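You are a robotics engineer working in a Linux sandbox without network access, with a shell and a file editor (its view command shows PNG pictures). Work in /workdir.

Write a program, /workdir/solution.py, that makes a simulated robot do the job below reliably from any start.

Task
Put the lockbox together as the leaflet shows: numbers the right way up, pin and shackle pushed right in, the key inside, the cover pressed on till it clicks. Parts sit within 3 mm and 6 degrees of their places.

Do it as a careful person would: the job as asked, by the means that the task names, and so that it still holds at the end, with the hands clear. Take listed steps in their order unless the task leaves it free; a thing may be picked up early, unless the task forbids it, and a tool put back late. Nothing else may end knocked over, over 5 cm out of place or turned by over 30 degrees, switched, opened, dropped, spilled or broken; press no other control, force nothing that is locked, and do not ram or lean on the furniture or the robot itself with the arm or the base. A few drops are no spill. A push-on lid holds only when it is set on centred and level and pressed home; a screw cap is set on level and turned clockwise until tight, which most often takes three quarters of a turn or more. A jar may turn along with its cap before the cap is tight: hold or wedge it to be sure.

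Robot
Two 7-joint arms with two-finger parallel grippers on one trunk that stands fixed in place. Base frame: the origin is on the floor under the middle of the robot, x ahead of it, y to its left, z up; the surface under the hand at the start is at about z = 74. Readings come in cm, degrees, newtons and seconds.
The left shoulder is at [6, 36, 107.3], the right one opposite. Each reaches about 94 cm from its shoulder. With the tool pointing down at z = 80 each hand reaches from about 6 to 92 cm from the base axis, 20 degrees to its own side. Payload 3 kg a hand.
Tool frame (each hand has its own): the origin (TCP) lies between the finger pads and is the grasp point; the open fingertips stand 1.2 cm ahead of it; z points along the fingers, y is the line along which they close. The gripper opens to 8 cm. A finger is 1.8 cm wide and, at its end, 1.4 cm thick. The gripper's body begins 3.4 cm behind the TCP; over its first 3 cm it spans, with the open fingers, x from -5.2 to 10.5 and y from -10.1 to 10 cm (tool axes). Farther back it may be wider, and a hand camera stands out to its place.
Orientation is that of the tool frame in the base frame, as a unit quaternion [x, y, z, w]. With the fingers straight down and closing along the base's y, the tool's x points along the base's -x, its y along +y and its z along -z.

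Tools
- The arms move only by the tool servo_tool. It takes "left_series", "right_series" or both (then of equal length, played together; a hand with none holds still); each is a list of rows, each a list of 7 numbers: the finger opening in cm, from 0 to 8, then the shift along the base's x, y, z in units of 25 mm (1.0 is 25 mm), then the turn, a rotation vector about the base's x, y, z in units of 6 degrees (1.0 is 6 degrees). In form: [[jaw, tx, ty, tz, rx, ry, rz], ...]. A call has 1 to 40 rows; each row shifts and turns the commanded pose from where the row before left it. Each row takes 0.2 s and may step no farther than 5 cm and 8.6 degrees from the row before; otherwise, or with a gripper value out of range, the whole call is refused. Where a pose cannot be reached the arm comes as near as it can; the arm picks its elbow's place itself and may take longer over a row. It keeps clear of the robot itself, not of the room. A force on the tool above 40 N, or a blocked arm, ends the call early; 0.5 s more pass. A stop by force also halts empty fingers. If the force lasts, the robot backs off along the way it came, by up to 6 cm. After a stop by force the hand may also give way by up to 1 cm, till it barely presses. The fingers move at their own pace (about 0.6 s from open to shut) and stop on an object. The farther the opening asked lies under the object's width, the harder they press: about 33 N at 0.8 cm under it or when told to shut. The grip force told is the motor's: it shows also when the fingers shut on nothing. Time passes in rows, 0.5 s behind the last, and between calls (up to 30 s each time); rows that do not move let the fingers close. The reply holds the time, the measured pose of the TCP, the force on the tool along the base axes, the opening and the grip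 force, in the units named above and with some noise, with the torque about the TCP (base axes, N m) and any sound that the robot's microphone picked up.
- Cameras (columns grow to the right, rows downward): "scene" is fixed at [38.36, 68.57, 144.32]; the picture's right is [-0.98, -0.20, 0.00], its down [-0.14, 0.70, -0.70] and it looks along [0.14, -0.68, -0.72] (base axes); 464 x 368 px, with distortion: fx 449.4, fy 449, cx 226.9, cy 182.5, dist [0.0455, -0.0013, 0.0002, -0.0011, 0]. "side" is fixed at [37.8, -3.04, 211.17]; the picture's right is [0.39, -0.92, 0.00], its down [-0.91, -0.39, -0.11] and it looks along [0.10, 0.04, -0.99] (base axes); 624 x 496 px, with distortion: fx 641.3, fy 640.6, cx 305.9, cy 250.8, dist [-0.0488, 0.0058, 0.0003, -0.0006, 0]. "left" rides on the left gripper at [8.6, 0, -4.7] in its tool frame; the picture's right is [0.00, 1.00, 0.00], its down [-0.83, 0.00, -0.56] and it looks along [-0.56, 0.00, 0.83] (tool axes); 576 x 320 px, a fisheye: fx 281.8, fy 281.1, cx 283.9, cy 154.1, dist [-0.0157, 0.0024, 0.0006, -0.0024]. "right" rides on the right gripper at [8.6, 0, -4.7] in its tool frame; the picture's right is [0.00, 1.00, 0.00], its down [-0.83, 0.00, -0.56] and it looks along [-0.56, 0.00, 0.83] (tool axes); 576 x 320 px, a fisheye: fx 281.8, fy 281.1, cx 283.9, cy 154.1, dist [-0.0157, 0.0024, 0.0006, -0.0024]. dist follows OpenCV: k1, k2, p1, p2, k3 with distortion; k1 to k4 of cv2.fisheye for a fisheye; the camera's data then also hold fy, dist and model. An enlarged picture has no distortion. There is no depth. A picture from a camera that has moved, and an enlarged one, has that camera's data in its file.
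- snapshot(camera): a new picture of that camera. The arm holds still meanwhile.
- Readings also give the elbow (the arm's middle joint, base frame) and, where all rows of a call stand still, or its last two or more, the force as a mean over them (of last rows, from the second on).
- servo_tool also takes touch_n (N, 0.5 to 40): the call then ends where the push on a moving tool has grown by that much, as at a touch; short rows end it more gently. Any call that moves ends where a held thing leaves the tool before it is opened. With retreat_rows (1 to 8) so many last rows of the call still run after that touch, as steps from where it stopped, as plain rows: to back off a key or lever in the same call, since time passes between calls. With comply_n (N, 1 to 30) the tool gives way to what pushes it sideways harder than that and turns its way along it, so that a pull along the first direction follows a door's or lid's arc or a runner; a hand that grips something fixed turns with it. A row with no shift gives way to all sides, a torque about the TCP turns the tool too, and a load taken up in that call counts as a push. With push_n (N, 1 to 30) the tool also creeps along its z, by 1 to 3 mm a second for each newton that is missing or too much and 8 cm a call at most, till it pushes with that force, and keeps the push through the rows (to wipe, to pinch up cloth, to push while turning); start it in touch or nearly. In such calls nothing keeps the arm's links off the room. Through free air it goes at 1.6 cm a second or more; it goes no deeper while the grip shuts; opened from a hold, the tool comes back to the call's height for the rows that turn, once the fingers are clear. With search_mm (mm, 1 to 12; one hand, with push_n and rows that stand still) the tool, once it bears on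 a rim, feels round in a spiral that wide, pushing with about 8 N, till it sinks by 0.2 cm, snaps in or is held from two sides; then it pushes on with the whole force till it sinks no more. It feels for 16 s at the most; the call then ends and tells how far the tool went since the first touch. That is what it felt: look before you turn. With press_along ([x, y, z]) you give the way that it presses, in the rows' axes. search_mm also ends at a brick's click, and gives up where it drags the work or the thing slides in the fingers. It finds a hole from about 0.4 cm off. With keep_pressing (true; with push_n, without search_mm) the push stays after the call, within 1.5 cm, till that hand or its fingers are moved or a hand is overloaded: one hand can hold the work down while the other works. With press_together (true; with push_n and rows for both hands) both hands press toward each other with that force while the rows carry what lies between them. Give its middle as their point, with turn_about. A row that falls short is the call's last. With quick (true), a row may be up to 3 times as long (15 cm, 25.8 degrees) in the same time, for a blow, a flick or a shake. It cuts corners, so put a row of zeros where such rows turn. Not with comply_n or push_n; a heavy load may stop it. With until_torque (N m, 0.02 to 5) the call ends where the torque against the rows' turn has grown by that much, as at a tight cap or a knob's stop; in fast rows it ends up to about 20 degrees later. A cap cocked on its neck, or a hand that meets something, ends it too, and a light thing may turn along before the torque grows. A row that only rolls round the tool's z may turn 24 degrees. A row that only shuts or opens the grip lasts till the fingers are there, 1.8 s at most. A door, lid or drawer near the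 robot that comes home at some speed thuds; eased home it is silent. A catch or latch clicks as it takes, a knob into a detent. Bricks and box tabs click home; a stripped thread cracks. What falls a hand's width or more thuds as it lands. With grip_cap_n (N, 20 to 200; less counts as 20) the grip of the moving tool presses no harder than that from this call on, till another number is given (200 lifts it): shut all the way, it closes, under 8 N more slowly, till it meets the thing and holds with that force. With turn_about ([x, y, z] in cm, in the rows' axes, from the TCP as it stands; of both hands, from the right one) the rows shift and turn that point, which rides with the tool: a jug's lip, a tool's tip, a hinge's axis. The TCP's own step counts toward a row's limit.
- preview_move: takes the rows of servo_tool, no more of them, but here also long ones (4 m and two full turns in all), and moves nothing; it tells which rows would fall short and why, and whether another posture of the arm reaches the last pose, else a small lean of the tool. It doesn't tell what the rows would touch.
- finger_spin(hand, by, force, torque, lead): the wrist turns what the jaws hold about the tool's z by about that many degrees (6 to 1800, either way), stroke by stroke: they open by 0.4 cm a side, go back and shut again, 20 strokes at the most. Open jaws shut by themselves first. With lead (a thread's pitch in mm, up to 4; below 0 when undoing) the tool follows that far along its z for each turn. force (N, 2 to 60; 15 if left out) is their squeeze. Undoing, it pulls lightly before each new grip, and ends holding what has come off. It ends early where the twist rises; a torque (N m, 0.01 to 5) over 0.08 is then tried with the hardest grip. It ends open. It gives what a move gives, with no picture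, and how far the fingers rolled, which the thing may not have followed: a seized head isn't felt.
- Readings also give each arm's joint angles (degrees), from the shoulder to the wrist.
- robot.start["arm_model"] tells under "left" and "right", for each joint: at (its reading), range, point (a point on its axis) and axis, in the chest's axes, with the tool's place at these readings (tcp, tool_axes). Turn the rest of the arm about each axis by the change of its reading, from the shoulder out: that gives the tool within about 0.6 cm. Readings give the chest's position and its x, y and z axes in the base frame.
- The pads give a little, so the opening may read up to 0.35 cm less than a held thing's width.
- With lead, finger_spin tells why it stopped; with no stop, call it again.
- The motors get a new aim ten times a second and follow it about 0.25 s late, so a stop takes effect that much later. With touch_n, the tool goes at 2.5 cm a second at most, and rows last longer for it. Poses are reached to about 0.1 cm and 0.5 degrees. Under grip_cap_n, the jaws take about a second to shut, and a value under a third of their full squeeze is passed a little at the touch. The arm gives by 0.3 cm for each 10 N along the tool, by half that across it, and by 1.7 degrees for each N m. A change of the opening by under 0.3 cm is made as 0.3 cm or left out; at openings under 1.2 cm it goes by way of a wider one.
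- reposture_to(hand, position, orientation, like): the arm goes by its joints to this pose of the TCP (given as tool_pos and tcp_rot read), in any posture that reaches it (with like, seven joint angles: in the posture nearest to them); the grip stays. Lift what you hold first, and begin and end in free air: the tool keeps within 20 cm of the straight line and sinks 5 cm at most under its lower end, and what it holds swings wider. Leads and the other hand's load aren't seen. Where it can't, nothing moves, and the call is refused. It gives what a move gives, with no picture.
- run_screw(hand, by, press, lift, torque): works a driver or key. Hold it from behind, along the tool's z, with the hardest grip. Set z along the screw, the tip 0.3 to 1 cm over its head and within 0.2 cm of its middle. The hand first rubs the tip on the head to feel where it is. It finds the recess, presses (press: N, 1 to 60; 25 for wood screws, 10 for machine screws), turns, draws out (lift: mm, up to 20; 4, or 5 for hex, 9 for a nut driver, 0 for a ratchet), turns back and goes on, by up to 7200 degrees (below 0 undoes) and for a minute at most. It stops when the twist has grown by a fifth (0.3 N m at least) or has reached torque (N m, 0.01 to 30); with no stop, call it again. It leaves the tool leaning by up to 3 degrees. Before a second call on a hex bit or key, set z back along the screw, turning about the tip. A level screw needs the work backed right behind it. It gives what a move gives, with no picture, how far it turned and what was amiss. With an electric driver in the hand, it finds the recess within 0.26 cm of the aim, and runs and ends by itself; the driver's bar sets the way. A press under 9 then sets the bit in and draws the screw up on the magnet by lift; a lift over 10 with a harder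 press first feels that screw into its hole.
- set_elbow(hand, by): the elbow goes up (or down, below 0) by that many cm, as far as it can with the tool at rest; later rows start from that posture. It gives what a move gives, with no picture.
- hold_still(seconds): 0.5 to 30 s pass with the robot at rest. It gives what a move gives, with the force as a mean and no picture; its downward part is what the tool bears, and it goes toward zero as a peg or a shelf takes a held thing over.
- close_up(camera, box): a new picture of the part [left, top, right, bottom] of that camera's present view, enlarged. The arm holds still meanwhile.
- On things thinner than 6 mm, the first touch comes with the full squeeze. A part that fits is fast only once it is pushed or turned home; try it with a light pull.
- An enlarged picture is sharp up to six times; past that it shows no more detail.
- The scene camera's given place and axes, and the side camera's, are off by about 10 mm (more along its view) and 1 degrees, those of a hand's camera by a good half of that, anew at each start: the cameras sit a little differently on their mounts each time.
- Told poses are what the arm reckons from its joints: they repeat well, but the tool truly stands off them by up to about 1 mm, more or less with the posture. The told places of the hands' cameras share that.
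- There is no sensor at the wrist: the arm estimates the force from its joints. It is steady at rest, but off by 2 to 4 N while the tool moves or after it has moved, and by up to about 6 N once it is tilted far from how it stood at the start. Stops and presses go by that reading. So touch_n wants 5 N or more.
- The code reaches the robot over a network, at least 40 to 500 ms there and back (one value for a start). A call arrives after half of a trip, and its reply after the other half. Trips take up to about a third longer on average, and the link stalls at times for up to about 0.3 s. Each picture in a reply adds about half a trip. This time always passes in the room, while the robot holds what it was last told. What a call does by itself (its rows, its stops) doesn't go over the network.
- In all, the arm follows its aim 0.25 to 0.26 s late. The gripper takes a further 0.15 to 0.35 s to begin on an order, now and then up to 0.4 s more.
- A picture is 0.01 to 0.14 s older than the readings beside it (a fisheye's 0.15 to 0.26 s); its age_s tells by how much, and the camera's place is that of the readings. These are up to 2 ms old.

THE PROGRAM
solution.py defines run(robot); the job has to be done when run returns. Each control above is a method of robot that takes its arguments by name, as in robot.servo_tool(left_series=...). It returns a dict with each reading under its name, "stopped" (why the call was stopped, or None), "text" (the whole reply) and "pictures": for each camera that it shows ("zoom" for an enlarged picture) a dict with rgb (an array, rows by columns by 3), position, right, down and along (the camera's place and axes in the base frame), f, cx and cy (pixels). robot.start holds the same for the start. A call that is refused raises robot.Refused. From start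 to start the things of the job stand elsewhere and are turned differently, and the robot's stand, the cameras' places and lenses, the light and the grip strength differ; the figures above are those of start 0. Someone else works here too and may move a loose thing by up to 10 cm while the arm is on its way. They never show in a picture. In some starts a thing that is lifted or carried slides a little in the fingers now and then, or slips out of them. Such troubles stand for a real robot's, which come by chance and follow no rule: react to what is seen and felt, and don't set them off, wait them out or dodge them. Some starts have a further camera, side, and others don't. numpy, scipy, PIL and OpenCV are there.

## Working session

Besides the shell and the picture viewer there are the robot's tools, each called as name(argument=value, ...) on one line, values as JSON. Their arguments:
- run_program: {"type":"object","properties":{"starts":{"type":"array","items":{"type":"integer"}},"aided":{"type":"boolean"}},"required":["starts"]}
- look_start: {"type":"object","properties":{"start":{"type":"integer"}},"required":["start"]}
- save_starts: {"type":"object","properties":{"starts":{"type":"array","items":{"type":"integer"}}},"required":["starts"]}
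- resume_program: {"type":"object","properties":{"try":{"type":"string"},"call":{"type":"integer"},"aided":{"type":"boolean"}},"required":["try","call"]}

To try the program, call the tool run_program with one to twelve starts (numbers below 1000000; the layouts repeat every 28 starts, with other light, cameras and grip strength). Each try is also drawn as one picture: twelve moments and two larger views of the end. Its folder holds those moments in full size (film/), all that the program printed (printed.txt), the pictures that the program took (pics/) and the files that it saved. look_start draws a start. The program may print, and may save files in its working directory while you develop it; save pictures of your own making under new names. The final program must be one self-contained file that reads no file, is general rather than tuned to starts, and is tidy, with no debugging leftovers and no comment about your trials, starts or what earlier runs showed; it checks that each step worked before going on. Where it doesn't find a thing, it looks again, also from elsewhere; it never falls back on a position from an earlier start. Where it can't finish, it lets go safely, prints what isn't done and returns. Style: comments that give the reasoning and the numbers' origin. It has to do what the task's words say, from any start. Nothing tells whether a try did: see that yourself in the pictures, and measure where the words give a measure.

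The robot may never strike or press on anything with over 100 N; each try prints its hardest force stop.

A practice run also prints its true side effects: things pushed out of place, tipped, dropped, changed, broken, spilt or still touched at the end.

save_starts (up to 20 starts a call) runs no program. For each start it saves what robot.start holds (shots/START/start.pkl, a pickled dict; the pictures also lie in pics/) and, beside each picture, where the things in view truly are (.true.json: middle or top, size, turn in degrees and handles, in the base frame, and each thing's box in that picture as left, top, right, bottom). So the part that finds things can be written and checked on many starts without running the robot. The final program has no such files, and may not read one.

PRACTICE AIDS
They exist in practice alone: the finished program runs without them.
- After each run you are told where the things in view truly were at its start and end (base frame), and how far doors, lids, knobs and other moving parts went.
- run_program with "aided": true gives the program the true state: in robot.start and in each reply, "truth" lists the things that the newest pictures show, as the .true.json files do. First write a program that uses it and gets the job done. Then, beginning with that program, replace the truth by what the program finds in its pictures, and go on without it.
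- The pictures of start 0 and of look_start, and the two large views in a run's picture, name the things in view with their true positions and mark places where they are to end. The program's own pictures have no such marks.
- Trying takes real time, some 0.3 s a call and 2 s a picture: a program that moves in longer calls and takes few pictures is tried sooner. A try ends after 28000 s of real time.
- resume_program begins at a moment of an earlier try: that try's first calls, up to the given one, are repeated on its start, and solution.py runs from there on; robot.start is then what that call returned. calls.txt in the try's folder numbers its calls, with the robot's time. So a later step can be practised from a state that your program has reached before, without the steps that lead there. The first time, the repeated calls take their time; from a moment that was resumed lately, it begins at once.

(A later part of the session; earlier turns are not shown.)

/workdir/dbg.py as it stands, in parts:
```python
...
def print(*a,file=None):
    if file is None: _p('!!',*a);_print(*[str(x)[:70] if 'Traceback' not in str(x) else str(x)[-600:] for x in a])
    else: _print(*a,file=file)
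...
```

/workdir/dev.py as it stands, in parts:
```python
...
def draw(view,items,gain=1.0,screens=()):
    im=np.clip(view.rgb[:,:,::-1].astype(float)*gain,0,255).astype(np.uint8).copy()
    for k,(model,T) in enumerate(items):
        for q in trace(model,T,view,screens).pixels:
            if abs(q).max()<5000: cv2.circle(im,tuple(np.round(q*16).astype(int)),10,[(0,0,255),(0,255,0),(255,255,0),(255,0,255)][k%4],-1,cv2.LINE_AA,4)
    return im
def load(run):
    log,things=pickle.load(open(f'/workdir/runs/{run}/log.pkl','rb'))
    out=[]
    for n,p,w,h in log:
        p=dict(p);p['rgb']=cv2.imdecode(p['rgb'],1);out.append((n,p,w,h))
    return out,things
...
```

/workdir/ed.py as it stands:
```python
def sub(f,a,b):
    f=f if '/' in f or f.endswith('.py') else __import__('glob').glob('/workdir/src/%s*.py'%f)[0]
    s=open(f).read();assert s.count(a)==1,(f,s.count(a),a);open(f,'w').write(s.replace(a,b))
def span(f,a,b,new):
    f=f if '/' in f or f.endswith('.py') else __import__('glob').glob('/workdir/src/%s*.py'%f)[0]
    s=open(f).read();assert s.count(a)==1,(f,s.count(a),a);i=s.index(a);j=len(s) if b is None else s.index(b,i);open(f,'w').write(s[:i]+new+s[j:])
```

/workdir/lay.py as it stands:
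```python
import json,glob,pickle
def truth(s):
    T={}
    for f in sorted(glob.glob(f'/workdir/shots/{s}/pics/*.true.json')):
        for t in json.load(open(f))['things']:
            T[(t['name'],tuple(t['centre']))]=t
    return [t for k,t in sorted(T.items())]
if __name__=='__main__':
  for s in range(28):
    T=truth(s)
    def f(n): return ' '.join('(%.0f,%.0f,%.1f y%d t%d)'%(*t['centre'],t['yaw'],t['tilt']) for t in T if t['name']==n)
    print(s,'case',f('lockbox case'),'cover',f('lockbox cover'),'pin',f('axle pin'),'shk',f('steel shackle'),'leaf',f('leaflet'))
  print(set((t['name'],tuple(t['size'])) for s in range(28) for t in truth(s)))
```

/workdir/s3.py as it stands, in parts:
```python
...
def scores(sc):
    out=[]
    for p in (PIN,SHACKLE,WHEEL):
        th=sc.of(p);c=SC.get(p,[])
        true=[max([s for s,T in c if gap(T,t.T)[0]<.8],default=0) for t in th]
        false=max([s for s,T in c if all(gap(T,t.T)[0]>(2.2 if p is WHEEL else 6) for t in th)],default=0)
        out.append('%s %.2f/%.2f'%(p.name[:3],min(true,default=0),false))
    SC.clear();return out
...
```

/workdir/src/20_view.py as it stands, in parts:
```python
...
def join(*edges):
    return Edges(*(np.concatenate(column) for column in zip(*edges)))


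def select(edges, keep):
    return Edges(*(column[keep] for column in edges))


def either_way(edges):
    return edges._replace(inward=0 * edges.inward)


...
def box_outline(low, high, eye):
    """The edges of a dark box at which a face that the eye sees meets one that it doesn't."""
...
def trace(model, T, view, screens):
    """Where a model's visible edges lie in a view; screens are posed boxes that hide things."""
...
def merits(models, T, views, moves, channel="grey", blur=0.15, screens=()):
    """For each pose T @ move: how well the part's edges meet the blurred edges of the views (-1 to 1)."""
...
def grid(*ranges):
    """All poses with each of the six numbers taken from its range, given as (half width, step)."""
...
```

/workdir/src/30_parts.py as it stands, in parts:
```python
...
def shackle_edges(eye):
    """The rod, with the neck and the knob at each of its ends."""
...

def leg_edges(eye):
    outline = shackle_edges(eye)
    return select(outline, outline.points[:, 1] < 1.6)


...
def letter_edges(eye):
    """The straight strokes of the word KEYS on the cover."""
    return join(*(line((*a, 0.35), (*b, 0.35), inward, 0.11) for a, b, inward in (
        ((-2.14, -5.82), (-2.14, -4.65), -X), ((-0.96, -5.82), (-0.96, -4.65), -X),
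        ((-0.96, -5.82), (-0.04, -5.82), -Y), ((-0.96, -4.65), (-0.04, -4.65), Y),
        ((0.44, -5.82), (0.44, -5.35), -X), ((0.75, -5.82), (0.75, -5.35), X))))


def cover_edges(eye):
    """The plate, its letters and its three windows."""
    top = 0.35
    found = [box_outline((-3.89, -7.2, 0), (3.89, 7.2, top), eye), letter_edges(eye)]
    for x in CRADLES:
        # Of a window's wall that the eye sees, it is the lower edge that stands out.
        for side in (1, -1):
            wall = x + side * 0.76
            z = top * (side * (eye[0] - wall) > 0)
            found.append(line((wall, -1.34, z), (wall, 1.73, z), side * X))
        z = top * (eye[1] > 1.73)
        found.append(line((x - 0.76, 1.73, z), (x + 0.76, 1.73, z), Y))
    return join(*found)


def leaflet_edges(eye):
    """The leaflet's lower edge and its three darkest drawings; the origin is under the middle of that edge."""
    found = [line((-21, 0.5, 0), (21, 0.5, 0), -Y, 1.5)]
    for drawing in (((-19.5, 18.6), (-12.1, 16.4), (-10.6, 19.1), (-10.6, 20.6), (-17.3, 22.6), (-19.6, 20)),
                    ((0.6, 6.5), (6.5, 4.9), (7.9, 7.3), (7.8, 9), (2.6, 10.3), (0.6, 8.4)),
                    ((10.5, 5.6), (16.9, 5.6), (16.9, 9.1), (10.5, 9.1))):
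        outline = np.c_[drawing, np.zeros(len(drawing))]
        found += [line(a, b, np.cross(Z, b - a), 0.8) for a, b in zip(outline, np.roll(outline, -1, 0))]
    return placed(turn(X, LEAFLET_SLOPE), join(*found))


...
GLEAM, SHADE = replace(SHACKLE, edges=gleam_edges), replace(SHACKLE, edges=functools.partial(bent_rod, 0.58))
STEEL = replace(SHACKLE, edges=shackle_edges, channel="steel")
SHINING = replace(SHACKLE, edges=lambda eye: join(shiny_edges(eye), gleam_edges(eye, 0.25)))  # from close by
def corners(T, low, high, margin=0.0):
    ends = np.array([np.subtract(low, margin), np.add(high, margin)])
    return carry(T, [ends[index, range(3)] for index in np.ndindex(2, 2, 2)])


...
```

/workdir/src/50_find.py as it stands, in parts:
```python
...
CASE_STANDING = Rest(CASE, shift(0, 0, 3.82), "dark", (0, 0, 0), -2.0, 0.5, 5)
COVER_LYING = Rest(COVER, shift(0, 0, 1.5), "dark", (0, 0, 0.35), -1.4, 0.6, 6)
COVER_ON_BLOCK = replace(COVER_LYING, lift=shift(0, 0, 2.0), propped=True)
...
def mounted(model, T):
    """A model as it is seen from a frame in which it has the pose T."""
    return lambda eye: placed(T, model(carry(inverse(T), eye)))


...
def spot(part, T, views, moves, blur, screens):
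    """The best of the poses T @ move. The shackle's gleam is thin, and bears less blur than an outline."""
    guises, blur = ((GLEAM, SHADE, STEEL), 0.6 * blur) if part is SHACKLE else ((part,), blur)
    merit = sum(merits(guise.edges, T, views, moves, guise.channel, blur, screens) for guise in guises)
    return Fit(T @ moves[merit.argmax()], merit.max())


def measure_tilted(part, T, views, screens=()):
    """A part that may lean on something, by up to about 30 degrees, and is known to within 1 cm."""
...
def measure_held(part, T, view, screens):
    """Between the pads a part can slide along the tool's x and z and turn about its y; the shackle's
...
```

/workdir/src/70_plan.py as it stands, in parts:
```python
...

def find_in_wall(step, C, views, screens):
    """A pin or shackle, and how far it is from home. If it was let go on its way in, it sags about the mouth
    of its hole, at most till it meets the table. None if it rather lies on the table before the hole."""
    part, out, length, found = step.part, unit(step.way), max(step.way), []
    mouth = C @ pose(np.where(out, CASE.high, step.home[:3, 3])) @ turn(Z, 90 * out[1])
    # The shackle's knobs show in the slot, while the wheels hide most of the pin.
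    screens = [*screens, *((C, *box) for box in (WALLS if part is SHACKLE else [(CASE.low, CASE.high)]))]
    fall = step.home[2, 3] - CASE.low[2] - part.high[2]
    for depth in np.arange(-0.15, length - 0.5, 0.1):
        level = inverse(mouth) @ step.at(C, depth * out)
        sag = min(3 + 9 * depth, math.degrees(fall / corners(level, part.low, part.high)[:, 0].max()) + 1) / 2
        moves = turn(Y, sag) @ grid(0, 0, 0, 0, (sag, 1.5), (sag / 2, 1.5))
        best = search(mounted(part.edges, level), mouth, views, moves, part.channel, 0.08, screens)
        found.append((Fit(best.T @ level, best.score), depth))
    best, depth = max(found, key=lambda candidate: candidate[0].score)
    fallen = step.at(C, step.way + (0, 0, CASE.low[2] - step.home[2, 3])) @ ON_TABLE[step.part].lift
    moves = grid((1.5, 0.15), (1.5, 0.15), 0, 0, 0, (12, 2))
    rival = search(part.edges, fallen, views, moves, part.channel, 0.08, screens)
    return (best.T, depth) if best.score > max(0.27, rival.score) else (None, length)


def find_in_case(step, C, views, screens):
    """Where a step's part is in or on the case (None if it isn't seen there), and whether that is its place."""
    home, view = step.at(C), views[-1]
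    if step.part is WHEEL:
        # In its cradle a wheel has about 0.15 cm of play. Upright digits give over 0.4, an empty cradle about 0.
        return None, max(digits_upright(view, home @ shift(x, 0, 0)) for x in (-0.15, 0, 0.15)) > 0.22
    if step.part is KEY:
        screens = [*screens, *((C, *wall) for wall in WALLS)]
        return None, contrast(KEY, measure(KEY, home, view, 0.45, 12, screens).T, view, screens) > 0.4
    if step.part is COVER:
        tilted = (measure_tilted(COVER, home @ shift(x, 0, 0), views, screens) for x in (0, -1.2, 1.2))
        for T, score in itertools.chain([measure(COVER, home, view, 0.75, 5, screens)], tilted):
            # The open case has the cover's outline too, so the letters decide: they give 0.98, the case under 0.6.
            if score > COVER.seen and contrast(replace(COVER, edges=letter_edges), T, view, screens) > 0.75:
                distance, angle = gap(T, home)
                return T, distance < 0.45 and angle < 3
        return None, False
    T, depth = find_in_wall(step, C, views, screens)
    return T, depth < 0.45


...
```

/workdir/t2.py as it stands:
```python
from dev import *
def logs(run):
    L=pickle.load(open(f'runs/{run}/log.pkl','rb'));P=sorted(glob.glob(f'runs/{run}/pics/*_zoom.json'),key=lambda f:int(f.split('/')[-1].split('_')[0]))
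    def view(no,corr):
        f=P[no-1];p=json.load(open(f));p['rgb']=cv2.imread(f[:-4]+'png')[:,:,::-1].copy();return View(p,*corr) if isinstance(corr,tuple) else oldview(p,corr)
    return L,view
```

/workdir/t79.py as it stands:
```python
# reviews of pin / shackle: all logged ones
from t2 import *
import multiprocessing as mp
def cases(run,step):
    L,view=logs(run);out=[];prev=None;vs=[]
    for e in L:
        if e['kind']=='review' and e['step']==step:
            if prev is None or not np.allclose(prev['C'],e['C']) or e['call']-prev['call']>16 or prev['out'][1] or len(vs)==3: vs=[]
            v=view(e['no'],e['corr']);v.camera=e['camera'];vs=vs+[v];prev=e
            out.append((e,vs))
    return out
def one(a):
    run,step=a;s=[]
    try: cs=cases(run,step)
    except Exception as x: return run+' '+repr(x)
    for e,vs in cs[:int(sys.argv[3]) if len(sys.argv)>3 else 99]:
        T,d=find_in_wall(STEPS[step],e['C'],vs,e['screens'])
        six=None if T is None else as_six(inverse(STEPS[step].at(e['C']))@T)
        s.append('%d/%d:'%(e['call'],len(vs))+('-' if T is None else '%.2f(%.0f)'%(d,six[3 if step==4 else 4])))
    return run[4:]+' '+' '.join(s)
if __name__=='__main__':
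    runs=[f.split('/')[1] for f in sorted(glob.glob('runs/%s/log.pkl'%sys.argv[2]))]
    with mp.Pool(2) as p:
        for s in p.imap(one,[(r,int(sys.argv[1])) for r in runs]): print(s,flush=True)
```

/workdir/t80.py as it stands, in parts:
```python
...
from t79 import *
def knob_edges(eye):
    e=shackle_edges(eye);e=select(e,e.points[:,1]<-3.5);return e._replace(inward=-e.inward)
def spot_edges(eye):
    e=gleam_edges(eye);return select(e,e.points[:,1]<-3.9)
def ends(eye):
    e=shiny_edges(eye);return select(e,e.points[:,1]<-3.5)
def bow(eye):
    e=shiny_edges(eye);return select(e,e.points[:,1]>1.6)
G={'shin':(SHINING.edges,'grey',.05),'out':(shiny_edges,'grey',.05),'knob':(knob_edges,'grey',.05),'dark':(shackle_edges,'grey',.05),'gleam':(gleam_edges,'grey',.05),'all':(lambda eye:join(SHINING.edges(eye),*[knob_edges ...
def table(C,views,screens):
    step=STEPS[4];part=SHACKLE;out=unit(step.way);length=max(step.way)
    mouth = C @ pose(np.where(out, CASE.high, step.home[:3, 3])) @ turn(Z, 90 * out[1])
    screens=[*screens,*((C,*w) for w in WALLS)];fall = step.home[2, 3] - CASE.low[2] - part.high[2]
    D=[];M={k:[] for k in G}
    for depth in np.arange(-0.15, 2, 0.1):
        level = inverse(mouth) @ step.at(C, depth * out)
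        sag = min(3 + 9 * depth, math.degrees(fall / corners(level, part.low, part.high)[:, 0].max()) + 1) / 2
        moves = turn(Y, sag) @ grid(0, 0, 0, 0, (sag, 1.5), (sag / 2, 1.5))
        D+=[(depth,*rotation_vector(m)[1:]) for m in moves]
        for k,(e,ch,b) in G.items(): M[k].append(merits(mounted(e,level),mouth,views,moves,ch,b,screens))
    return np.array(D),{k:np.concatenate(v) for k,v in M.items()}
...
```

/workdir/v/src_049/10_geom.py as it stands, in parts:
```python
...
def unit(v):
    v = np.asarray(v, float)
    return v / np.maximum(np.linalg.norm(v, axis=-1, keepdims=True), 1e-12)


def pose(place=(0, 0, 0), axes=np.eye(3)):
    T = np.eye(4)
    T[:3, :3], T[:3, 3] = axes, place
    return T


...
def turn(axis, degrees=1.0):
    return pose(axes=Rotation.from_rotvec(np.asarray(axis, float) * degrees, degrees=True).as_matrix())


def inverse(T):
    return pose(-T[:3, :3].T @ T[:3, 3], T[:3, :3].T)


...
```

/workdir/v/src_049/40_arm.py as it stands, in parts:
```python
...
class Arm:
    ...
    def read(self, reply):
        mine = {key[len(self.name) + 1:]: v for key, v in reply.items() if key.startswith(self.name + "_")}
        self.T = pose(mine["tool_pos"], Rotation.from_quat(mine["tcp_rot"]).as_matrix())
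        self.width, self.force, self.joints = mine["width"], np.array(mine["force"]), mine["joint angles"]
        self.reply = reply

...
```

```bash
cd /workdir; python3 - <<'E'
s=open('t80.py').read()
s=s.replace("for k,(e,ch,b) in G.items(): M[k].append(merits(mounted(e,level),mouth,views,moves,ch,b,screens))",
"for k,(e,ch,b) in G.items(): M[k].append(merits(mounted(e,level),mouth,views,moves,ch,b,screens) if k!='knob' else sum(merits(mounted(e,level),mouth,[v],moves,ch,b,screens)*len(trace(mounted(e,level),mouth,v,screens).points)/30 for v in views)/len(views))")
open('t80.py','w').write(s)
E
OMP_NUM_THREADS=1 python3 t80.py 0; cp v/t80.pkl v/t80_0.pkl; OMP_NUM_THREADS=1 python3 t80.py 0.35; cat > t83.py <<'E'
import pickle,numpy as np
for f in ('v/t80_0.pkl','v/t80.pkl'):
  R=pickle.load(open(f,'rb'))
  for w in (('shin','knob'),('shin','out','knob'),('out','knob','dark'),('shin','out','knob','dark'),('out','knob'),('knob','dark','gleam'),('knob','dark','shin')):
    for pr in (0,):
        ds=[];sc=[];mg=[]
        for run,c,n,D,M in R:
            m=sum(M[k] for k in w)/len(w)-pr*np.minimum(D[:,0],1);ds.append(D[m.argmax(),0]);sc.append(m.max());mg.append(m[D[:,0]<.2].max()-m[D[:,0]>.2].max())
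        print(w,pr,dict(zip(*[x.tolist() for x in np.unique(np.round(ds,2),return_counts=True)])),np.percentile(sc,[0,50]).round(2),np.percentile(mg,[0,5,50,95,100]).round(2))
E
python3 t83.py; grep "review shackle" runs/034_start5/dbg.txt runs/042_start14/dbg.txt | cut -c1-110 | sed -n '1,6p;28,40p'
```

```text
95
95
('shin', 'knob') 0 {0.25: 1, 0.45: 56, 0.55: 33, 0.75: 3, 0.95: 2} [0.34 0.49] [-0.21 -0.18 -0.09 -0.02 -0.  ]
('shin', 'out', 'knob') 0 {0.05: 2, 0.15: 3, 0.25: 14, 0.45: 50, 0.55: 23, 0.75: 1, 0.95: 2} [0.34 0.46] [-0.13 -0.1  -0.04  0.    0.03]
('out', 'knob', 'dark') 0 {0.05: 2, 0.15: 11, 0.25: 36, 0.35: 2, 0.45: 18, 0.55: 22, 0.95: 3, 1.15: 1} [0.25 0.32] [-0.08 -0.06 -0.01  0.01  0.03]
('shin', 'out', 'knob', 'dark') 0 {0.05: 11, 0.15: 15, 0.25: 40, 0.35: 2, 0.45: 13, 0.55: 13, 1.05: 1} [0.27 0.35] [-0.05 -0.04 -0.01  0.01  0.04]
('out', 'knob') 0 {0.25: 2, 0.45: 68, 0.55: 20, 0.95: 5} [0.36 0.52] [-0.22 -0.17 -0.09 -0.02 -0.02]
('knob', 'dark', 'gleam') 0 {-0.05: 1, 0.05: 3, 0.15: 2, 0.25: 49, 0.35: 3, 0.45: 23, 0.55: 12, 0.85: 1, 1.05: 1} [0.17 0.34] [-0.1  -0.06 -0.02  0.    0.04]
('knob', 'dark', 'shin') 0 {0.05: 3, 0.15: 6, 0.25: 41, 0.35: 1, 0.45: 23, 0.55: 20, 1.05: 1} [0.25 0.31] [-0.08 -0.05 -0.02  0.    0.02]
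('shin', 'knob') 0 {0.35: 3, 0.45: 3, 0.55: 8, 0.65: 1, 0.75: 48, 0.85: 5, 0.95: 2, 1.05: 24, 1.15: 1} [0.27 0.37] [-0.23 -0.18 -0.1  -0.04 -0.03]
('shin', 'out', 'knob') 0 {0.35: 9, 0.45: 1, 0.55: 22, 0.65: 3, 0.75: 43, 0.85: 3, 1.05: 13, 1.15: 1} [0.28 0.39] [-0.18 -0.14 -0.09 -0.04 -0.03]
('out', 'knob', 'dark') 0 {0.25: 2, 0.35: 21, 0.45: 2, 0.55: 17, 0.75: 40, 1.05: 9, 1.15: 4} [0.22 0.3 ] [-0.19 -0.15 -0.12 -0.07 -0.06]
('shin', 'out', 'knob', 'dark') 0 {0.35: 11, 0.45: 3, 0.55: 26, 0.65: 4, 0.75: 37, 0.85: 4, 1.05: 10} [0.23 0.31] [-0.18 -0.16 -0.12 -0.06 -0.05]
('out', 'knob') 0 {0.25: 6, 0.35: 8, 0.55: 8, 0.75: 49, 0.85: 1, 0.95: 1, 1.05: 17, 1.15: 5} [0.3  0.41] [-0.17 -0.15 -0.08 -0.04 -0.03]
('knob', 'dark', 'gleam') 0 {0.25: 3, 0.45: 2, 0.55: 21, 0.75: 44, 0.85: 8, 1.05: 10, 1.25: 7} [0.18 0.32] [-0.27 -0.24 -0.18 -0.08 -0.05]
('knob', 'dark', 'shin') 0 {0.35: 15, 0.45: 7, 0.55: 14, 0.65: 2, 0.75: 39, 0.85: 3, 1.05: 14, 1.15: 1} [0.19 0.27] [-0.21 -0.19 -0.13 -0.06 -0.05]
runs/034_start5/dbg.txt:[677] 869s   review shackle False 
runs/034_start5/dbg.txt:[683] 873s   review shackle False 
runs/034_start5/dbg.txt:[689] 880s   review shackle False 
runs/034_start5/dbg.txt:[782] 996s   review shackle False [-0.99  4.15 -2.38 -2.99  0.55  5.97]
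runs/034_start5/dbg.txt:[788] 1000s   review shackle False [-0.69  4.17 -2.38 -3.    0.27  2.99]
runs/034_start5/dbg.txt:[794] 1007s   review shackle False [-0.82  3.91 -2.21 -4.49  0.41  4.48]
runs/034_start5/dbg.txt:[1253] 1540s   review shackle False [-0.98  4.   -2.38  0.01  0.55  5.97]
runs/034_start5/dbg.txt:[1257] 1542s   review shackle False [-0.69  4.17 -2.38 -3.    0.27  2.99]
runs/034_start5/dbg.txt:[1262] 1548s   review shackle False [-0.92  3.61 -1.79  0.01  0.55  5.97]
runs/042_start14/dbg.txt:[501] 744s   review shackle False 
runs/042_start14/dbg.txt:[507] 749s   review shackle False 
runs/042_start14/dbg.txt:[512] 755s   review shackle False 
runs/042_start14/dbg.txt:[551] 816s   review shackle False [  0.15   1.47  -0.64 -12.96  -0.18  -3.  ]
runs/042_start14/dbg.txt:[557] 820s   review shackle True [ 0.04  0.05 -0.04 -1.72 -0.02 -1.5 ]
```

```bash
cd /workdir; python3 - <<'E'
from ed import *
span('70','def find_in_wall','def find_in_case','''def find_in_wall(step, C, views, screens):
    """A pin or shackle, and how far it is from home. If it was let go on its way in, it sags about the mouth
    of its hole, at most till it meets the table. None if it rather lies on the table before the hole."""
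    part, out, length, found = step.part, unit(step.way), max(step.way), []
    models, walls = [part.edges], [(CASE.low, CASE.high)]
    if part is SHACKLE:
        # No single guise of it holds in every light.
        models, walls = [shiny_edges, SHINING.edges, shackle_edges, knob_edges], WALLS
    screens = [*screens, *((C, *wall) for wall in walls)]

    def best(T, frame, moves):
        own = inverse(frame) @ T
        merit = np.mean([merits(mounted(model, own), frame, views, moves, part.channel, 0.06, screens)
                         for model in models], 0)
        return Fit(frame @ moves[merit.argmax()] @ own, merit.max())

    mouth = C @ pose(np.where(out, CASE.high, step.home[:3, 3])) @ turn(Z, 90 * out[1])
    fall = step.home[2, 3] - CASE.low[2] - part.high[2]
    for depth in np.arange(-0.15, length - 0.5, 0.1):
        level = step.at(C, depth * out)
        lever = corners(inverse(mouth) @ level, part.low, part.high)[:, 0].max()
        sag = min(3 + 9 * depth, math.degrees(fall / lever) + 1) / 2
        found.append((best(level, mouth, turn(Y, sag) @ grid(0, 0, 0, 0, (sag, 1.5), (sag / 2, 1.5))), depth))
    hanging, depth = max(found, key=lambda candidate: candidate[0].score)
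    before = step.at(C, step.way + (0, 0, CASE.low[2] - step.home[2, 3])) @ ON_TABLE[part].lift
    lying = best(before, before, grid((1.5, 0.12), (1.5, 0.12), 0, 0, 0, (12, 2)))
    find_in_wall.scores = hanging.score, lying.score, depth
    return (hanging.T, depth) if hanging.score > max(0.22, lying.score) else (None, length)


''')
sub('30','''def leg_edges(eye):''','''def knob_edges(eye):
    """In the dark of the case's slot, the shackle's necks and knobs are bright."""
    outline = shackle_edges(eye)
    return select(outline._replace(inward=-outline.inward), outline.points[:, 1] < -3.5)


def leg_edges(eye):''')
s=open('t79.py').read()
s=s.replace("""+('-' if T is None else '%.2f(%.0f)'%(d,six[3 if step==4 else 4])))""","""+('-' if T is None else '%.2f(%.0f)'%(d,six[3 if step==4 else 4]))+'[%d %d]'%tuple(100*v for v in find_in_wall.scores[:2]))""")
open('t79.py','w').write(s)
E
time OMP_NUM_THREADS=1 python3 t79.py 4 '0[45][23689]_*' 5;  OMP_NUM_THREADS=1 python3 t79.py 4 '054_*' 60; OMP_NUM_THREADS=1 python3 t79.py 4 '034_start5' 9
```

```text
start11 394/1:-0.05(0)[40 20]
start12 577/1:-0.05(0)[46 15]
start14 501/1:-[11 5] 507/2:-[14 3] 512/3:-[10 5] 551/1:-0.05(0)[50 18] 557/2:0.05(-2)[45 17]
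start17 323/1:-0.05(0)[42 19]
start21 327/1:-0.05(0)[49 15]
start43 318/1:0.05(-2)[51 17] 412/1:0.05(-2)[53 17]
start44 304/1:-0.05(0)[41 16] 351/1:0.05(-2)[42 16]
start46 363/1:-[18 16] 369/2:-[15 8] 375/3:-[10 5] 428/1:-[21 16] 434/2:-[18 8]
start47 328/1:-[19 5] 334/2:-[19 2] 340/3:-[13 1] 419/1:0.05(-0)[39 16] 425/2:0.05(-2)[38 12]
start48 301/1:-0.05(0)[42 17] 340/1:0.05(-2)[43 18]
start50 447/1:0.05(-2)[39 17] 489/1:-0.05(0)[41 19]
start51 351/1:-0.05(0)[45 20] 397/1:0.05(-3)[48 19]
start52 687/1:-0.05(0)[49 16] 730/1:-0.05(0)[55 16] 782/1:-0.05(0)[53 16] 831/1:0.05(-3)[54 16] 891/1:-0.05(0)[54 16]
start53 298/1:-0.05(0)[40 17] 350/1:-0.05(0)[44 18]
start54 281/1:-0.05(0)[48 16] 348/1:-0.05(0)[47 16] 394/1:-0.05(0)[47 15]
start55 334/1:1.05(-8)[33 10] 348/2:0.45(-7)[37 7] 358/3:0.05(-2)[34 9] 397/1:-0.05(0)[40 10]
start56 296/1:-0.05(0)[47 22] 341/1:-0.05(0)[47 21]
start57 381/1:0.05(-2)[41 17] 443/1:-0.05(0)[41 18] 525/1:-0.05(0)[42 19] 564/1:-0.05(0)[49 22]
start58 331/1:-0.05(0)[43 22] 377/1:-0.05(0)[42 21]
start59 406/1:-0.05(0)[46 15] 452/1:-0.05(0)[46 17]
start60 312/1:-[11 5] 322/2:-[12 3] 328/3:-[8 2] 408/1:-[13 5] 418/2:-[12 3]
start61 339/1:0.05(-2)[54 16] 387/1:-0.05(0)[54 17]
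start80 713/1:-0.05(0)[48 16] 758/1:-0.05(0)[47 15]
start62 560/1:1.35(-15)[22 6] 570/2:-[21 3] 574/3:-[14 2] 703/1:-[21 5] 711/2:-[20 3]
start63 332/1:-0.05(0)[45 16] 380/1:-0.05(0)[46 16]
start64 516/1:-0.05(0)[40 17] 558/1:-0.05(0)[38 17]
start65 348/1:-[10 5] 358/2:-[10 3] 364/3:-[7 2] 453/1:-[11 5] 463/2:-[11 3]
start66 329/1:-0.05(0)[40 18] 403/1:-0.05(0)[40 19] 443/1:-0.05(0)[43 18]
start67 459/1:-0.05(0)[47 22] 511/1:-0.05(0)[44 23]
start120 426/1:-[16 7] 436/2:-[14 7] 442/3:-[11 6] 575/1:-[16 8] 585/2:-[15 7] 590/3:-[11 6] 668/1:-[17 7] 678/2:-[14 7] 682/3:-[11 6] 725/1:0.05(-3)[43 22] 772/1:-0.05(-1)[41 21]
start133 312/1:-0.05(0)[50 20] 322/2:0.05(-2)[50 19] 363/1:-0.05(0)[51 21] 369/2:0.05(-2)[50 21] 440/1:0.05(-0)[50 19] 447/2:0.05(-2)[50 20] 452/3:0.05(-2)[46 15] 504/1:-0.05(0)[47 19] 515/2:0.05(-2)[46 18] 521/3:0.05(-2)[41 15] 578/1:-0.05(0)[48 18] 589/2:0.05(-2)[46 17] 595/3:0.45(-7)[42 14] 643/1:0.05(-0)[50 17] 652/2:0.05(-2)[50 17] 657/3:0.05(-2)[44 14] 711/1:-0.05(0)[48 19] 721/2:0.05(-2)[48 18] 732/3:0.05(-2)[44 14] 783/1:0.05(-0)[55 20] 793/2:0.05(-0)[53 19] 799/3:0.05(-2)[48 15] 863/1:-0.05(0)[52 21] 874/2:0.05(-2)[50 20] 957/1:-0.05(0)[52 20] 964/2:0.05(-2)[49 20] 970/3:0.05(-2)[46 15] 1085/1:-[24 32] 1096/2:-[25 28] 1100/3:-[20 25] 1158/1:-[26 33] 1168/2:-[27 30] 1173/3:-[21 26] 1243/1:-[27 32] 1253/2:-[26 28] 1257/3:-[21 25] 1333/1:-[12 1] 1345/2:-[10 3] 1351/3:-[7 2] 1394/1:-0.05(0)[47 26] 1406/2:0.05(-2)[45 17] 1411/3:0.05(-2)[39 14] 1467/1:-0.05(0)[47 27] 1478/2:0.05(-2)[45 17] 1484/3:0.05(-2)[40 14] 1582/1:1.05(-6)[42 30] 1593/2:0.95(-4)[44 21] 1599/3:0.95(-4)[41 18] 1650/1:0.15(-4)[49 27] 1662/2:0.05(-2)[48 18] 1667/3:0.05(-2)[42 15] 1736/1:-0.05(0)[48 26] 1747/2:0.05(-2)[48 18] 1752/3:0.05(-2)[42 15] 1863/1:0.05(-0)[49 27] 1874/2:0.55(-5)[44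 18] 1878/3:0.25(-3)[40 15] 1971/1:0.15(-2)[50 11] 1978/2:0.55(-5)[44 13] 1984/3:0.25(-3)[40 13]
start136 373/1:-0.05(0)[51 16] 443/1:-0.05(0)[51 17] 486/1:-0.05(0)[46 20] 547/1:-0.05(0)[49 17]
start140 576/1:-[18 9] 586/2:-[17 7] 590/3:-[11 4] 683/1:-[17 9] 693/2:-[17 7] 700/3:-[12 5]
start147 340/1:-0.05(0)[45 16] 388/1:-0.05(0)[46 17]
start62 319/1:0.05(-2)[41 17] 362/1:-0.05(0)[39 19]
start5 677/1:-[11 5] 683/2:-[13 3] 689/3:-[9 3] 782/1:-[19 31] 788/2:-[17 32] 794/3:-[14 24] 839/1:-[19 35] 845/2:-[18 33] 855/3:-[14 24]
real	0m21.558s
user	0m39.856s
sys	0m0.530s
```

```bash
cd /workdir; OMP_NUM_THREADS=1 python3 t79.py 3 '0[45][34689]_*' 9 | cut -c1-220
```

```text
start43 273/1:-0.05(3)[79 7] 411/1:-0.05(3)[78 6]
start44 263/1:-0.05(3)[79 8] 350/1:-0.05(3)[81 7]
start46 291/1:-0.05(1)[80 6] 1284/1:-0.05(1)[78 6]
start47 250/1:-0.05(3)[83 6] 466/1:-0.05(-0)[83 7]
start48 259/1:-0.05(3)[83 6] 339/1:-0.05(3)[83 5]
start50 408/1:-0.05(3)[83 5] 488/1:-0.05(3)[82 5]
start51 305/1:-0.05(3)[84 6] 355/1:-0.05(3)[83 7] 396/1:-0.05(-0)[84 8]
start52 637/1:-0.05(3)[83 7] 691/1:-0.05(3)[83 6] 729/1:-0.05(1)[84 8] 781/1:-0.05(3)[84 8] 830/1:-0.15(-1)[84 5] 890/1:-0.05(1)[85 6] 969/1:-0.05(3)[86 6] 1026/1:-0.05(3)[84 7]
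start53 255/1:-0.05(3)[81 8] 302/1:-0.05(3)[81 7] 349/1:-0.05(3)[80 6]
start54 231/1:-0.05(1)[83 6] 285/1:-0.05(1)[83 8] 347/1:-0.05(3)[83 7] 393/1:-0.05(3)[82 6]
start55 289/1:-0.05(1)[83 8] 338/1:-0.05(3)[87 8] 396/1:-0.05(3)[86 7]
start56 250/1:-0.05(1)[81 5] 300/1:-0.05(1)[80 7] 340/1:-0.05(3)[83 5]
start57 336/1:-0.05(3)[77 7] 385/1:-0.05(1)[84 6] 442/1:-0.05(-0)[83 6] 524/1:-0.05(-0)[83 6] 563/1:-0.05(3)[86 7]
start58 285/1:-0.05(1)[79 6] 335/1:-0.05(3)[78 7] 376/1:-0.05(3)[79 6]
start59 282/1:-0.05(3)[78 6] 338/1:-0.05(3)[80 7] 410/1:-0.05(3)[78 6] 451/1:-0.05(3)[78 7]
start60 246/1:-0.05(1)[78 7] 316/1:-0.05(3)[80 6] 412/1:-0.05(3)[80 7] 475/1:-0.05(3)[81 6] 519/1:-0.05(3)[81 6]
start61 263/1:-0.05(3)[83 6] 343/1:-0.05(3)[84 7] 386/1:-0.05(3)[85 6]
start80 512/1:-[7 0] 521/2:-[3 0] 527/3:-[3 0] 609/1:-[7 0] 616/2:-[3 0] 622/3:-[3 0] 667/1:-0.05(3)[80 8] 717/1:-0.05(3)[80 6] 757/1:-0.05(3)[80 7]
start62 411/1:-[5 1] 420/2:-[2 1] 426/3:-[2 1] 470/1:-0.05(3)[82 7] 564/1:-0.05(3)[81 7] 707/1:-0.05(3)[81 6] 805/1:-0.05(3)[81 6] 924/1:-0.05(3)[82 6] 1065/1:-0.05(-0)[83 6]
start63 281/1:-0.05(1)[82 5] 336/1:-0.05(-0)[78 7] 379/1:-0.05(3)[82 7]
start64 392/1:-[8 0] 401/2:-[4 0] 406/3:-[3 0] 447/1:-0.05(-0)[81 7] 520/1:-0.05(3)[81 6] 557/1:-0.05(3)[80 7]
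start65 269/1:-0.05(3)[82 6] 352/1:0.05(3)[81 8] 457/1:-0.05(-0)[80 7] 516/1:-0.15(2)[79 5] 596/1:-0.05(3)[80 7] 680/1:-0.05(1)[81 8] 784/1:0.05(3)[81 8] 854/1:-0.05(-0)[81 6] 938/1:-0.05(-0)[82 6]
start66 284/1:-0.05(3)[82 8] 333/1:-0.05(-0)[83 5] 402/1:-0.05(-0)[82 7] 442/1:-0.05(-0)[82 5]
start67 416/1:-0.05(3)[80 7] 463/1:-0.05(-0)[79 7] 510/1:-0.05(3)[83 5]
start120 349/1:-0.05(1)[67 9] 430/1:-0.05(-0)[66 9] 579/1:-0.05(-0)[67 10] 672/1:-0.05(-0)[66 9] 729/1:-0.05(3)[62 8] 771/1:-0.05(3)[64 7]
start133 242/1:-0.05(1)[85 6] 316/1:-0.05(-0)[83 7] 362/1:-0.05(1)[85 6] 439/1:-0.05(3)[82 5] 508/1:-0.05(1)[81 7] 582/1:-0.05(3)[84 6] 647/1:-0.05(-0)[82 7] 715/1:-0.05(3)[84 6] 787/1:-0.05(1)[82 6]
start136 322/1:-0.05(3)[80 7] 377/1:-0.05(3)[81 6] 442/1:-0.05(3)[81 7] 485/1:-0.05(1)[80 7] 546/1:-0.05(3)[79 7]
start140 311/1:-[4 0] 320/2:-[2 0] 326/3:-[4 0] 488/1:0.45(4)[83 8] 497/2:0.35(0)[85 6] 580/1:0.35(0)[83 8] 687/1:0.45(5)[82 7] 694/2:0.45(5)[84 6] 701/3:0.45(5)[51 4]
start147 286/1:-0.05(1)[82 6] 344/1:-0.05(1)[79 7] 387/1:-0.05(-0)[78 6]
start62 274/1:-0.05(-0)[64 8] 323/1:-0.05(3)[62 9] 361/1:-0.05(3)[64 8]
```

```bash
cd /workdir; python3 - <<'E'
from ed import *
sub('70','''    find_in_wall.scores = hanging.score, lying.score, depth
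''','')
sub('70','max(0.22, lying.score)','max(0.25, lying.score)')
sub('70','''    T, depth = find_in_wall(step, C, views, screens)
    return T, depth < 0.45''','''    T, depth = find_in_wall(step, C, views, screens)
    return T, depth < 0.2  # the task allows 0.3 cm''')
from lay import truth
print([t for t in truth(21) if 'cover' in t['name']])
E
sed -i "s/+'\[%d %d\]'%tuple(100\*v for v in find_in_wall.scores\[:2\])//" t79.py
cat > t84.py <<'E'
# close looks at the cover
from t2 import *
import multiprocessing as mp
def one(run):
    try: L,view=logs(run)
    except Exception: return []
    out=[]
    for e in L:
        if e['kind']=='cover':
            v=view(e['no'],e['corr']);f=measure_tilted(COVER,e['T'],[v],e['screens'])
            out.append((run,e['call'],e['score'],f.score,*gap(e['out'],f.T),*gap(e['T'],f.T)))
            if '133' in run or gap(e['out'],f.T)[0]>.15: cv2.imwrite('v/c_%s_%d.jpg'%(run,e['call']),draw(v,[(COVER.edges,f.T)]))
        if e['kind']=='held' and e['part']=='cover':
            v=view(e['no'],e['corr']);f=measure_held(COVER,e['T'],v,e['screens'])
            out.append((run+'H',e['call'],e['score'],f.score,*gap(e['out'],f.T),*gap(e['T'],f.T)))
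    return out
if __name__=='__main__':
    runs=[f.split('/')[1] for f in sorted(glob.glob('runs/04[3689]_*/log.pkl')+glob.glob('runs/054*/log.pkl'))]
    with mp.Pool(2) as p: R=sum(p.map(one,runs),[])
    for r in R:
        if r[2]<.6 or r[3]<.6 or r[4]>.08: print('%s %d old %.2f new %.2f  d %.2f %.1f  from prior %.2f %.1f'%r)
    print(len(R),np.percentile([r[2] for r in R],[5,50]),np.percentile([r[3] for r in R],[5,50]),np.percentile([r[4] for r in R],[50,90]))
E
time OMP_NUM_THREADS=1 python3 t84.py; grep -n "measure cover\|PLAN cover" runs/054_start133/dbg.txt | cut -c1-130
```

```text
[{'name': 'cover rest block', 'centre': [72.0, 19.0, 75.2], 'size': [9.2, 12.0, 2.4], 'yaw': -90.0, 'tilt': 0, 'foot_top_z': [74.0, 76.4]}, {'name': 'lockbox cover', 'centre': [75.5, 29.2, 75.2], 'size': [7.8, 14.4, 3.1], 'yaw': 85.0, 'tilt': 5, 'foot_top_z': [73.0, 77.3], 'box': [114, 321, 165, 401]}]
043_start50 555 old 0.46 new 0.46  d 0.00 0.0  from prior 0.85 5.9
043_start50 555 old 0.48 new 0.48  d 0.00 0.0  from prior 1.20 24.1
043_start50 555 old 0.56 new 0.56  d 0.00 0.0  from prior 1.56 9.9
046_start52 841 old 0.43 new 0.43  d 0.00 0.0  from prior 0.75 2.6
046_start52 980 old 0.21 new 0.21  d 0.00 0.0  from prior 1.40 39.8
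046_start56 378 old 0.52 new 0.52  d 0.00 0.0  from prior 0.74 11.6
046_start56 378 old 0.53 new 0.53  d 0.00 0.0  from prior 1.35 15.2
046_start56 378 old 0.50 new 0.50  d 0.00 0.0  from prior 1.20 10.9
048_start57 608 old 0.52 new 0.52  d 0.00 0.0  from prior 0.36 8.2
049_start66 526 old 0.39 new 0.39  d 0.00 0.0  from prior 1.60 31.0
049_start66 526 old 0.38 new 0.38  d 0.00 0.0  from prior 1.00 30.6
049_start66 526 old 0.50 new 0.50  d 0.00 0.0  from prior 2.38 27.2
054_start120 858 old 0.29 new 0.29  d 0.00 0.0  from prior 1.34 32.0
054_start120 858 old 0.29 new 0.29  d 0.00 0.0  from prior 1.62 41.1
054_start120 858 old 0.41 new 0.41  d 0.00 0.0  from prior 1.96 31.2
054_start133 378 old 0.52 new 0.52  d 0.00 0.0  from prior 1.21 11.8
054_start133 382 old 0.37 new 0.37  d 0.00 0.0  from prior 0.41 16.8
054_start133 883 old 0.52 new 0.52  d 0.00 0.0  from prior 0.37 3.7
054_start133 885 old 0.29 new 0.29  d 0.00 0.0  from prior 0.90 25.1
054_start133 1887 old 0.51 new 0.51  d 0.00 0.0  from prior 0.35 3.6
054_start133 1891 old 0.29 new 0.29  d 0.00 0.0  from prior 0.80 23.8
123 [0.381 0.905] [0.381 0.905] [0. 0.]
153:[369] 627s PLAN cover : cover at [75.6 29.2] 84, left arm, cost 0.8 (grip 0 lean 5) 
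154:[378] 644s   measure cover 0.52 [ -0.49  -0.08  -1.1  -11.16  -0.02   3.69]
155:[382] 649s   measure cover 0.37 [ -0.38   0.     0.14 -12.64   7.94   7.72]
341:[874] 1388s PLAN cover : cover at [75.6 29.2] 84, left arm, cost 0.8 (grip 0 lean 5) -> [50.  6.] -35
342:[883] 1412s   measure cover 0.52 [ 0.35  0.06 -0.1   1.78 -3.16 -0.9 ]
343:[885] 1414s   measure cover 0.29 [ -0.88   0.19  -0.03  -9.93 -21.65   8.  ]
652:[1878] 3078s PLAN cover : cover at [75.6 29.2] 84, left arm, cost 0.7 (grip 0 lean 5) 
653:[1887] 3106s   measure cover 0.51 [ 0.32 -0.   -0.16  1.38 -3.17 -0.9 ]
654:[1891] 3111s   measure cover 0.29 [ -0.78   0.12  -0.13  -7.92 -20.41   9.27]
real	0m26.699s
user	0m48.123s
sys	0m1.770s
```

```bash
cd /workdir; python3 - <<'E'
from ed import *
sub('30','''def cover_edges(eye):
    """The plate, its letters and its three windows."""
    top = 0.35
    found = [box_outline((-3.89, -7.2, 0), (3.89, 7.2, top), eye), letter_edges(eye)]''','''def plate_edges(eye):
    """The cover's plate and its three windows."""
    top = 0.35
    found = [box_outline((-3.89, -7.2, 0), (3.89, 7.2, top), eye)]''')
sub('30','''def leaflet_edges(eye):''','''def cover_edges(eye):
    """Where the plate mirrors the sun, it is brighter than what is round it."""
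    return join(either_way(plate_edges(eye)), letter_edges(eye))


def leaflet_edges(eye):''')
sub('30','''STEEL = replace(''','''DARK_COVER = replace(COVER, edges=lambda eye: join(plate_edges(eye), letter_edges(eye)))
STEEL = replace(''')
sub('50','''-1.4, 0.6, 6)''','''-1.4, 0.6, 6, guise=DARK_COVER)''')
E
OMP_NUM_THREADS=1 python3 t84.py; python3 - <<'E'
from ed import *
sub('50','''    guises, blur = ((GLEAM, SHADE, STEEL), 0.6 * blur) if part is SHACKLE else ((part,), blur)
''','''    guises = {SHACKLE: (GLEAM, SHADE, STEEL), COVER: (COVER, DARK_COVER)}.get(part, (part,))
    blur *= 0.6 if part is SHACKLE else 1
''')
E
OMP_NUM_THREADS=1 python3 t84.py
```

```text
043_start50 555 old 0.46 new 0.56  d 0.58 18.5  from prior 1.30 23.3
043_start50 555 old 0.48 new 0.49  d 0.13 6.9  from prior 1.17 29.7
043_start50 555 old 0.56 new 0.31  d 0.47 12.1  from prior 1.43 19.5
043_start50H 603 old 0.78 new 0.78  d 0.13 0.6  from prior 0.13 1.4
046_start52 841 old 0.43 new 0.33  d 0.96 13.4  from prior 1.24 13.5
046_start52 980 old 0.21 new 0.25  d 1.48 6.5  from prior 1.15 38.5
046_start56 346 old 0.95 new 0.97  d 0.09 0.5  from prior 0.16 0.2
046_start56 378 old 0.52 new 0.97  d 0.72 11.4  from prior 0.08 0.3
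046_start56 378 old 0.53 new 0.53  d 0.24 3.6  from prior 1.25 11.7
046_start56 378 old 0.50 new 0.97  d 0.93 11.1  from prior 1.14 0.3
048_start57 608 old 0.52 new 0.99  d 0.35 8.3  from prior 0.04 0.2
049_start66 526 old 0.39 new 0.42  d 0.87 25.9  from prior 0.89 41.8
049_start66 526 old 0.38 new 0.54  d 0.65 11.7  from prior 0.61 30.2
049_start66 526 old 0.50 new 0.53  d 1.11 25.9  from prior 1.30 26.7
054_start120 858 old 0.29 new 0.41  d 0.44 57.5  from prior 1.05 33.8
054_start120 858 old 0.29 new 0.36  d 2.33 71.0  from prior 0.74 29.9
054_start120 858 old 0.41 new 0.50  d 0.71 39.2  from prior 1.35 12.4
054_start133 378 old 0.52 new 0.97  d 1.15 11.4  from prior 0.12 1.1
054_start133 382 old 0.37 new 0.97  d 1.24 27.2  from prior 1.17 11.1
054_start133 883 old 0.52 new 0.87  d 0.35 3.2  from prior 0.13 1.1
054_start133 885 old 0.29 new 0.94  d 0.59 25.7  from prior 0.40 3.0
054_start133 1887 old 0.51 new 0.90  d 0.35 3.2  from prior 0.08 1.3
054_start133 1891 old 0.29 new 0.95  d 0.53 24.3  from prior 0.39 3.2
123 [0.381 0.905] [0.494 0.96 ] [0.004 0.571]
043_start50 555 old 0.46 new 0.49  d 0.01 0.1  from prior 0.84 6.0
043_start50 555 old 0.48 new 0.51  d 0.07 4.7  from prior 1.20 28.0
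043_start50 555 old 0.56 new 0.56  d 0.36 2.7  from prior 1.30 12.5
043_start50H 603 old 0.78 new 0.78  d 0.13 0.6  from prior 0.13 1.4
046_start52 841 old 0.43 new 0.45  d 0.00 0.0  from prior 0.75 2.6
046_start52 980 old 0.21 new 0.22  d 0.77 3.0  from prior 0.84 38.5
046_start56 346 old 0.95 new 0.97  d 0.09 0.5  from prior 0.16 0.2
046_start56 378 old 0.52 new 0.97  d 0.72 11.4  from prior 0.08 0.3
046_start56 378 old 0.53 new 0.50  d 0.29 4.7  from prior 1.21 16.1
046_start56 378 old 0.50 new 0.97  d 0.93 11.1  from prior 1.14 0.3
048_start57 608 old 0.52 new 0.99  d 0.35 8.4  from prior 0.04 0.2
049_start66 526 old 0.39 new 0.41  d 0.26 1.6  from prior 1.34 32.4
049_start66 526 old 0.38 new 0.49  d 0.20 19.8  from prior 1.01 31.5
049_start66 526 old 0.50 new 0.52  d 0.05 0.3  from prior 2.43 26.9
054_start120 858 old 0.29 new 0.38  d 0.58 8.1  from prior 1.83 33.6
054_start120 858 old 0.29 new 0.35  d 0.06 3.5  from prior 1.64 42.0
054_start120 858 old 0.41 new 0.46  d 0.34 4.4  from prior 1.69 32.4
054_start133 378 old 0.52 new 0.56  d 1.87 29.4  from prior 0.91 18.3
054_start133 382 old 0.37 new 0.29  d 0.42 7.2  from prior 0.51 19.6
054_start133 883 old 0.52 new 0.87  d 0.35 3.2  from prior 0.13 1.1
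054_start133 885 old 0.29 new 0.32  d 0.13 3.5  from prior 0.78 23.6
054_start133 1887 old 0.51 new 0.90  d 0.35 3.2  from prior 0.08 1.3
054_start133 1891 old 0.29 new 0.33  d 0.06 0.9  from prior 0.83 24.0
123 [0.381 0.905] [0.415 0.959] [0.004 0.245]
```

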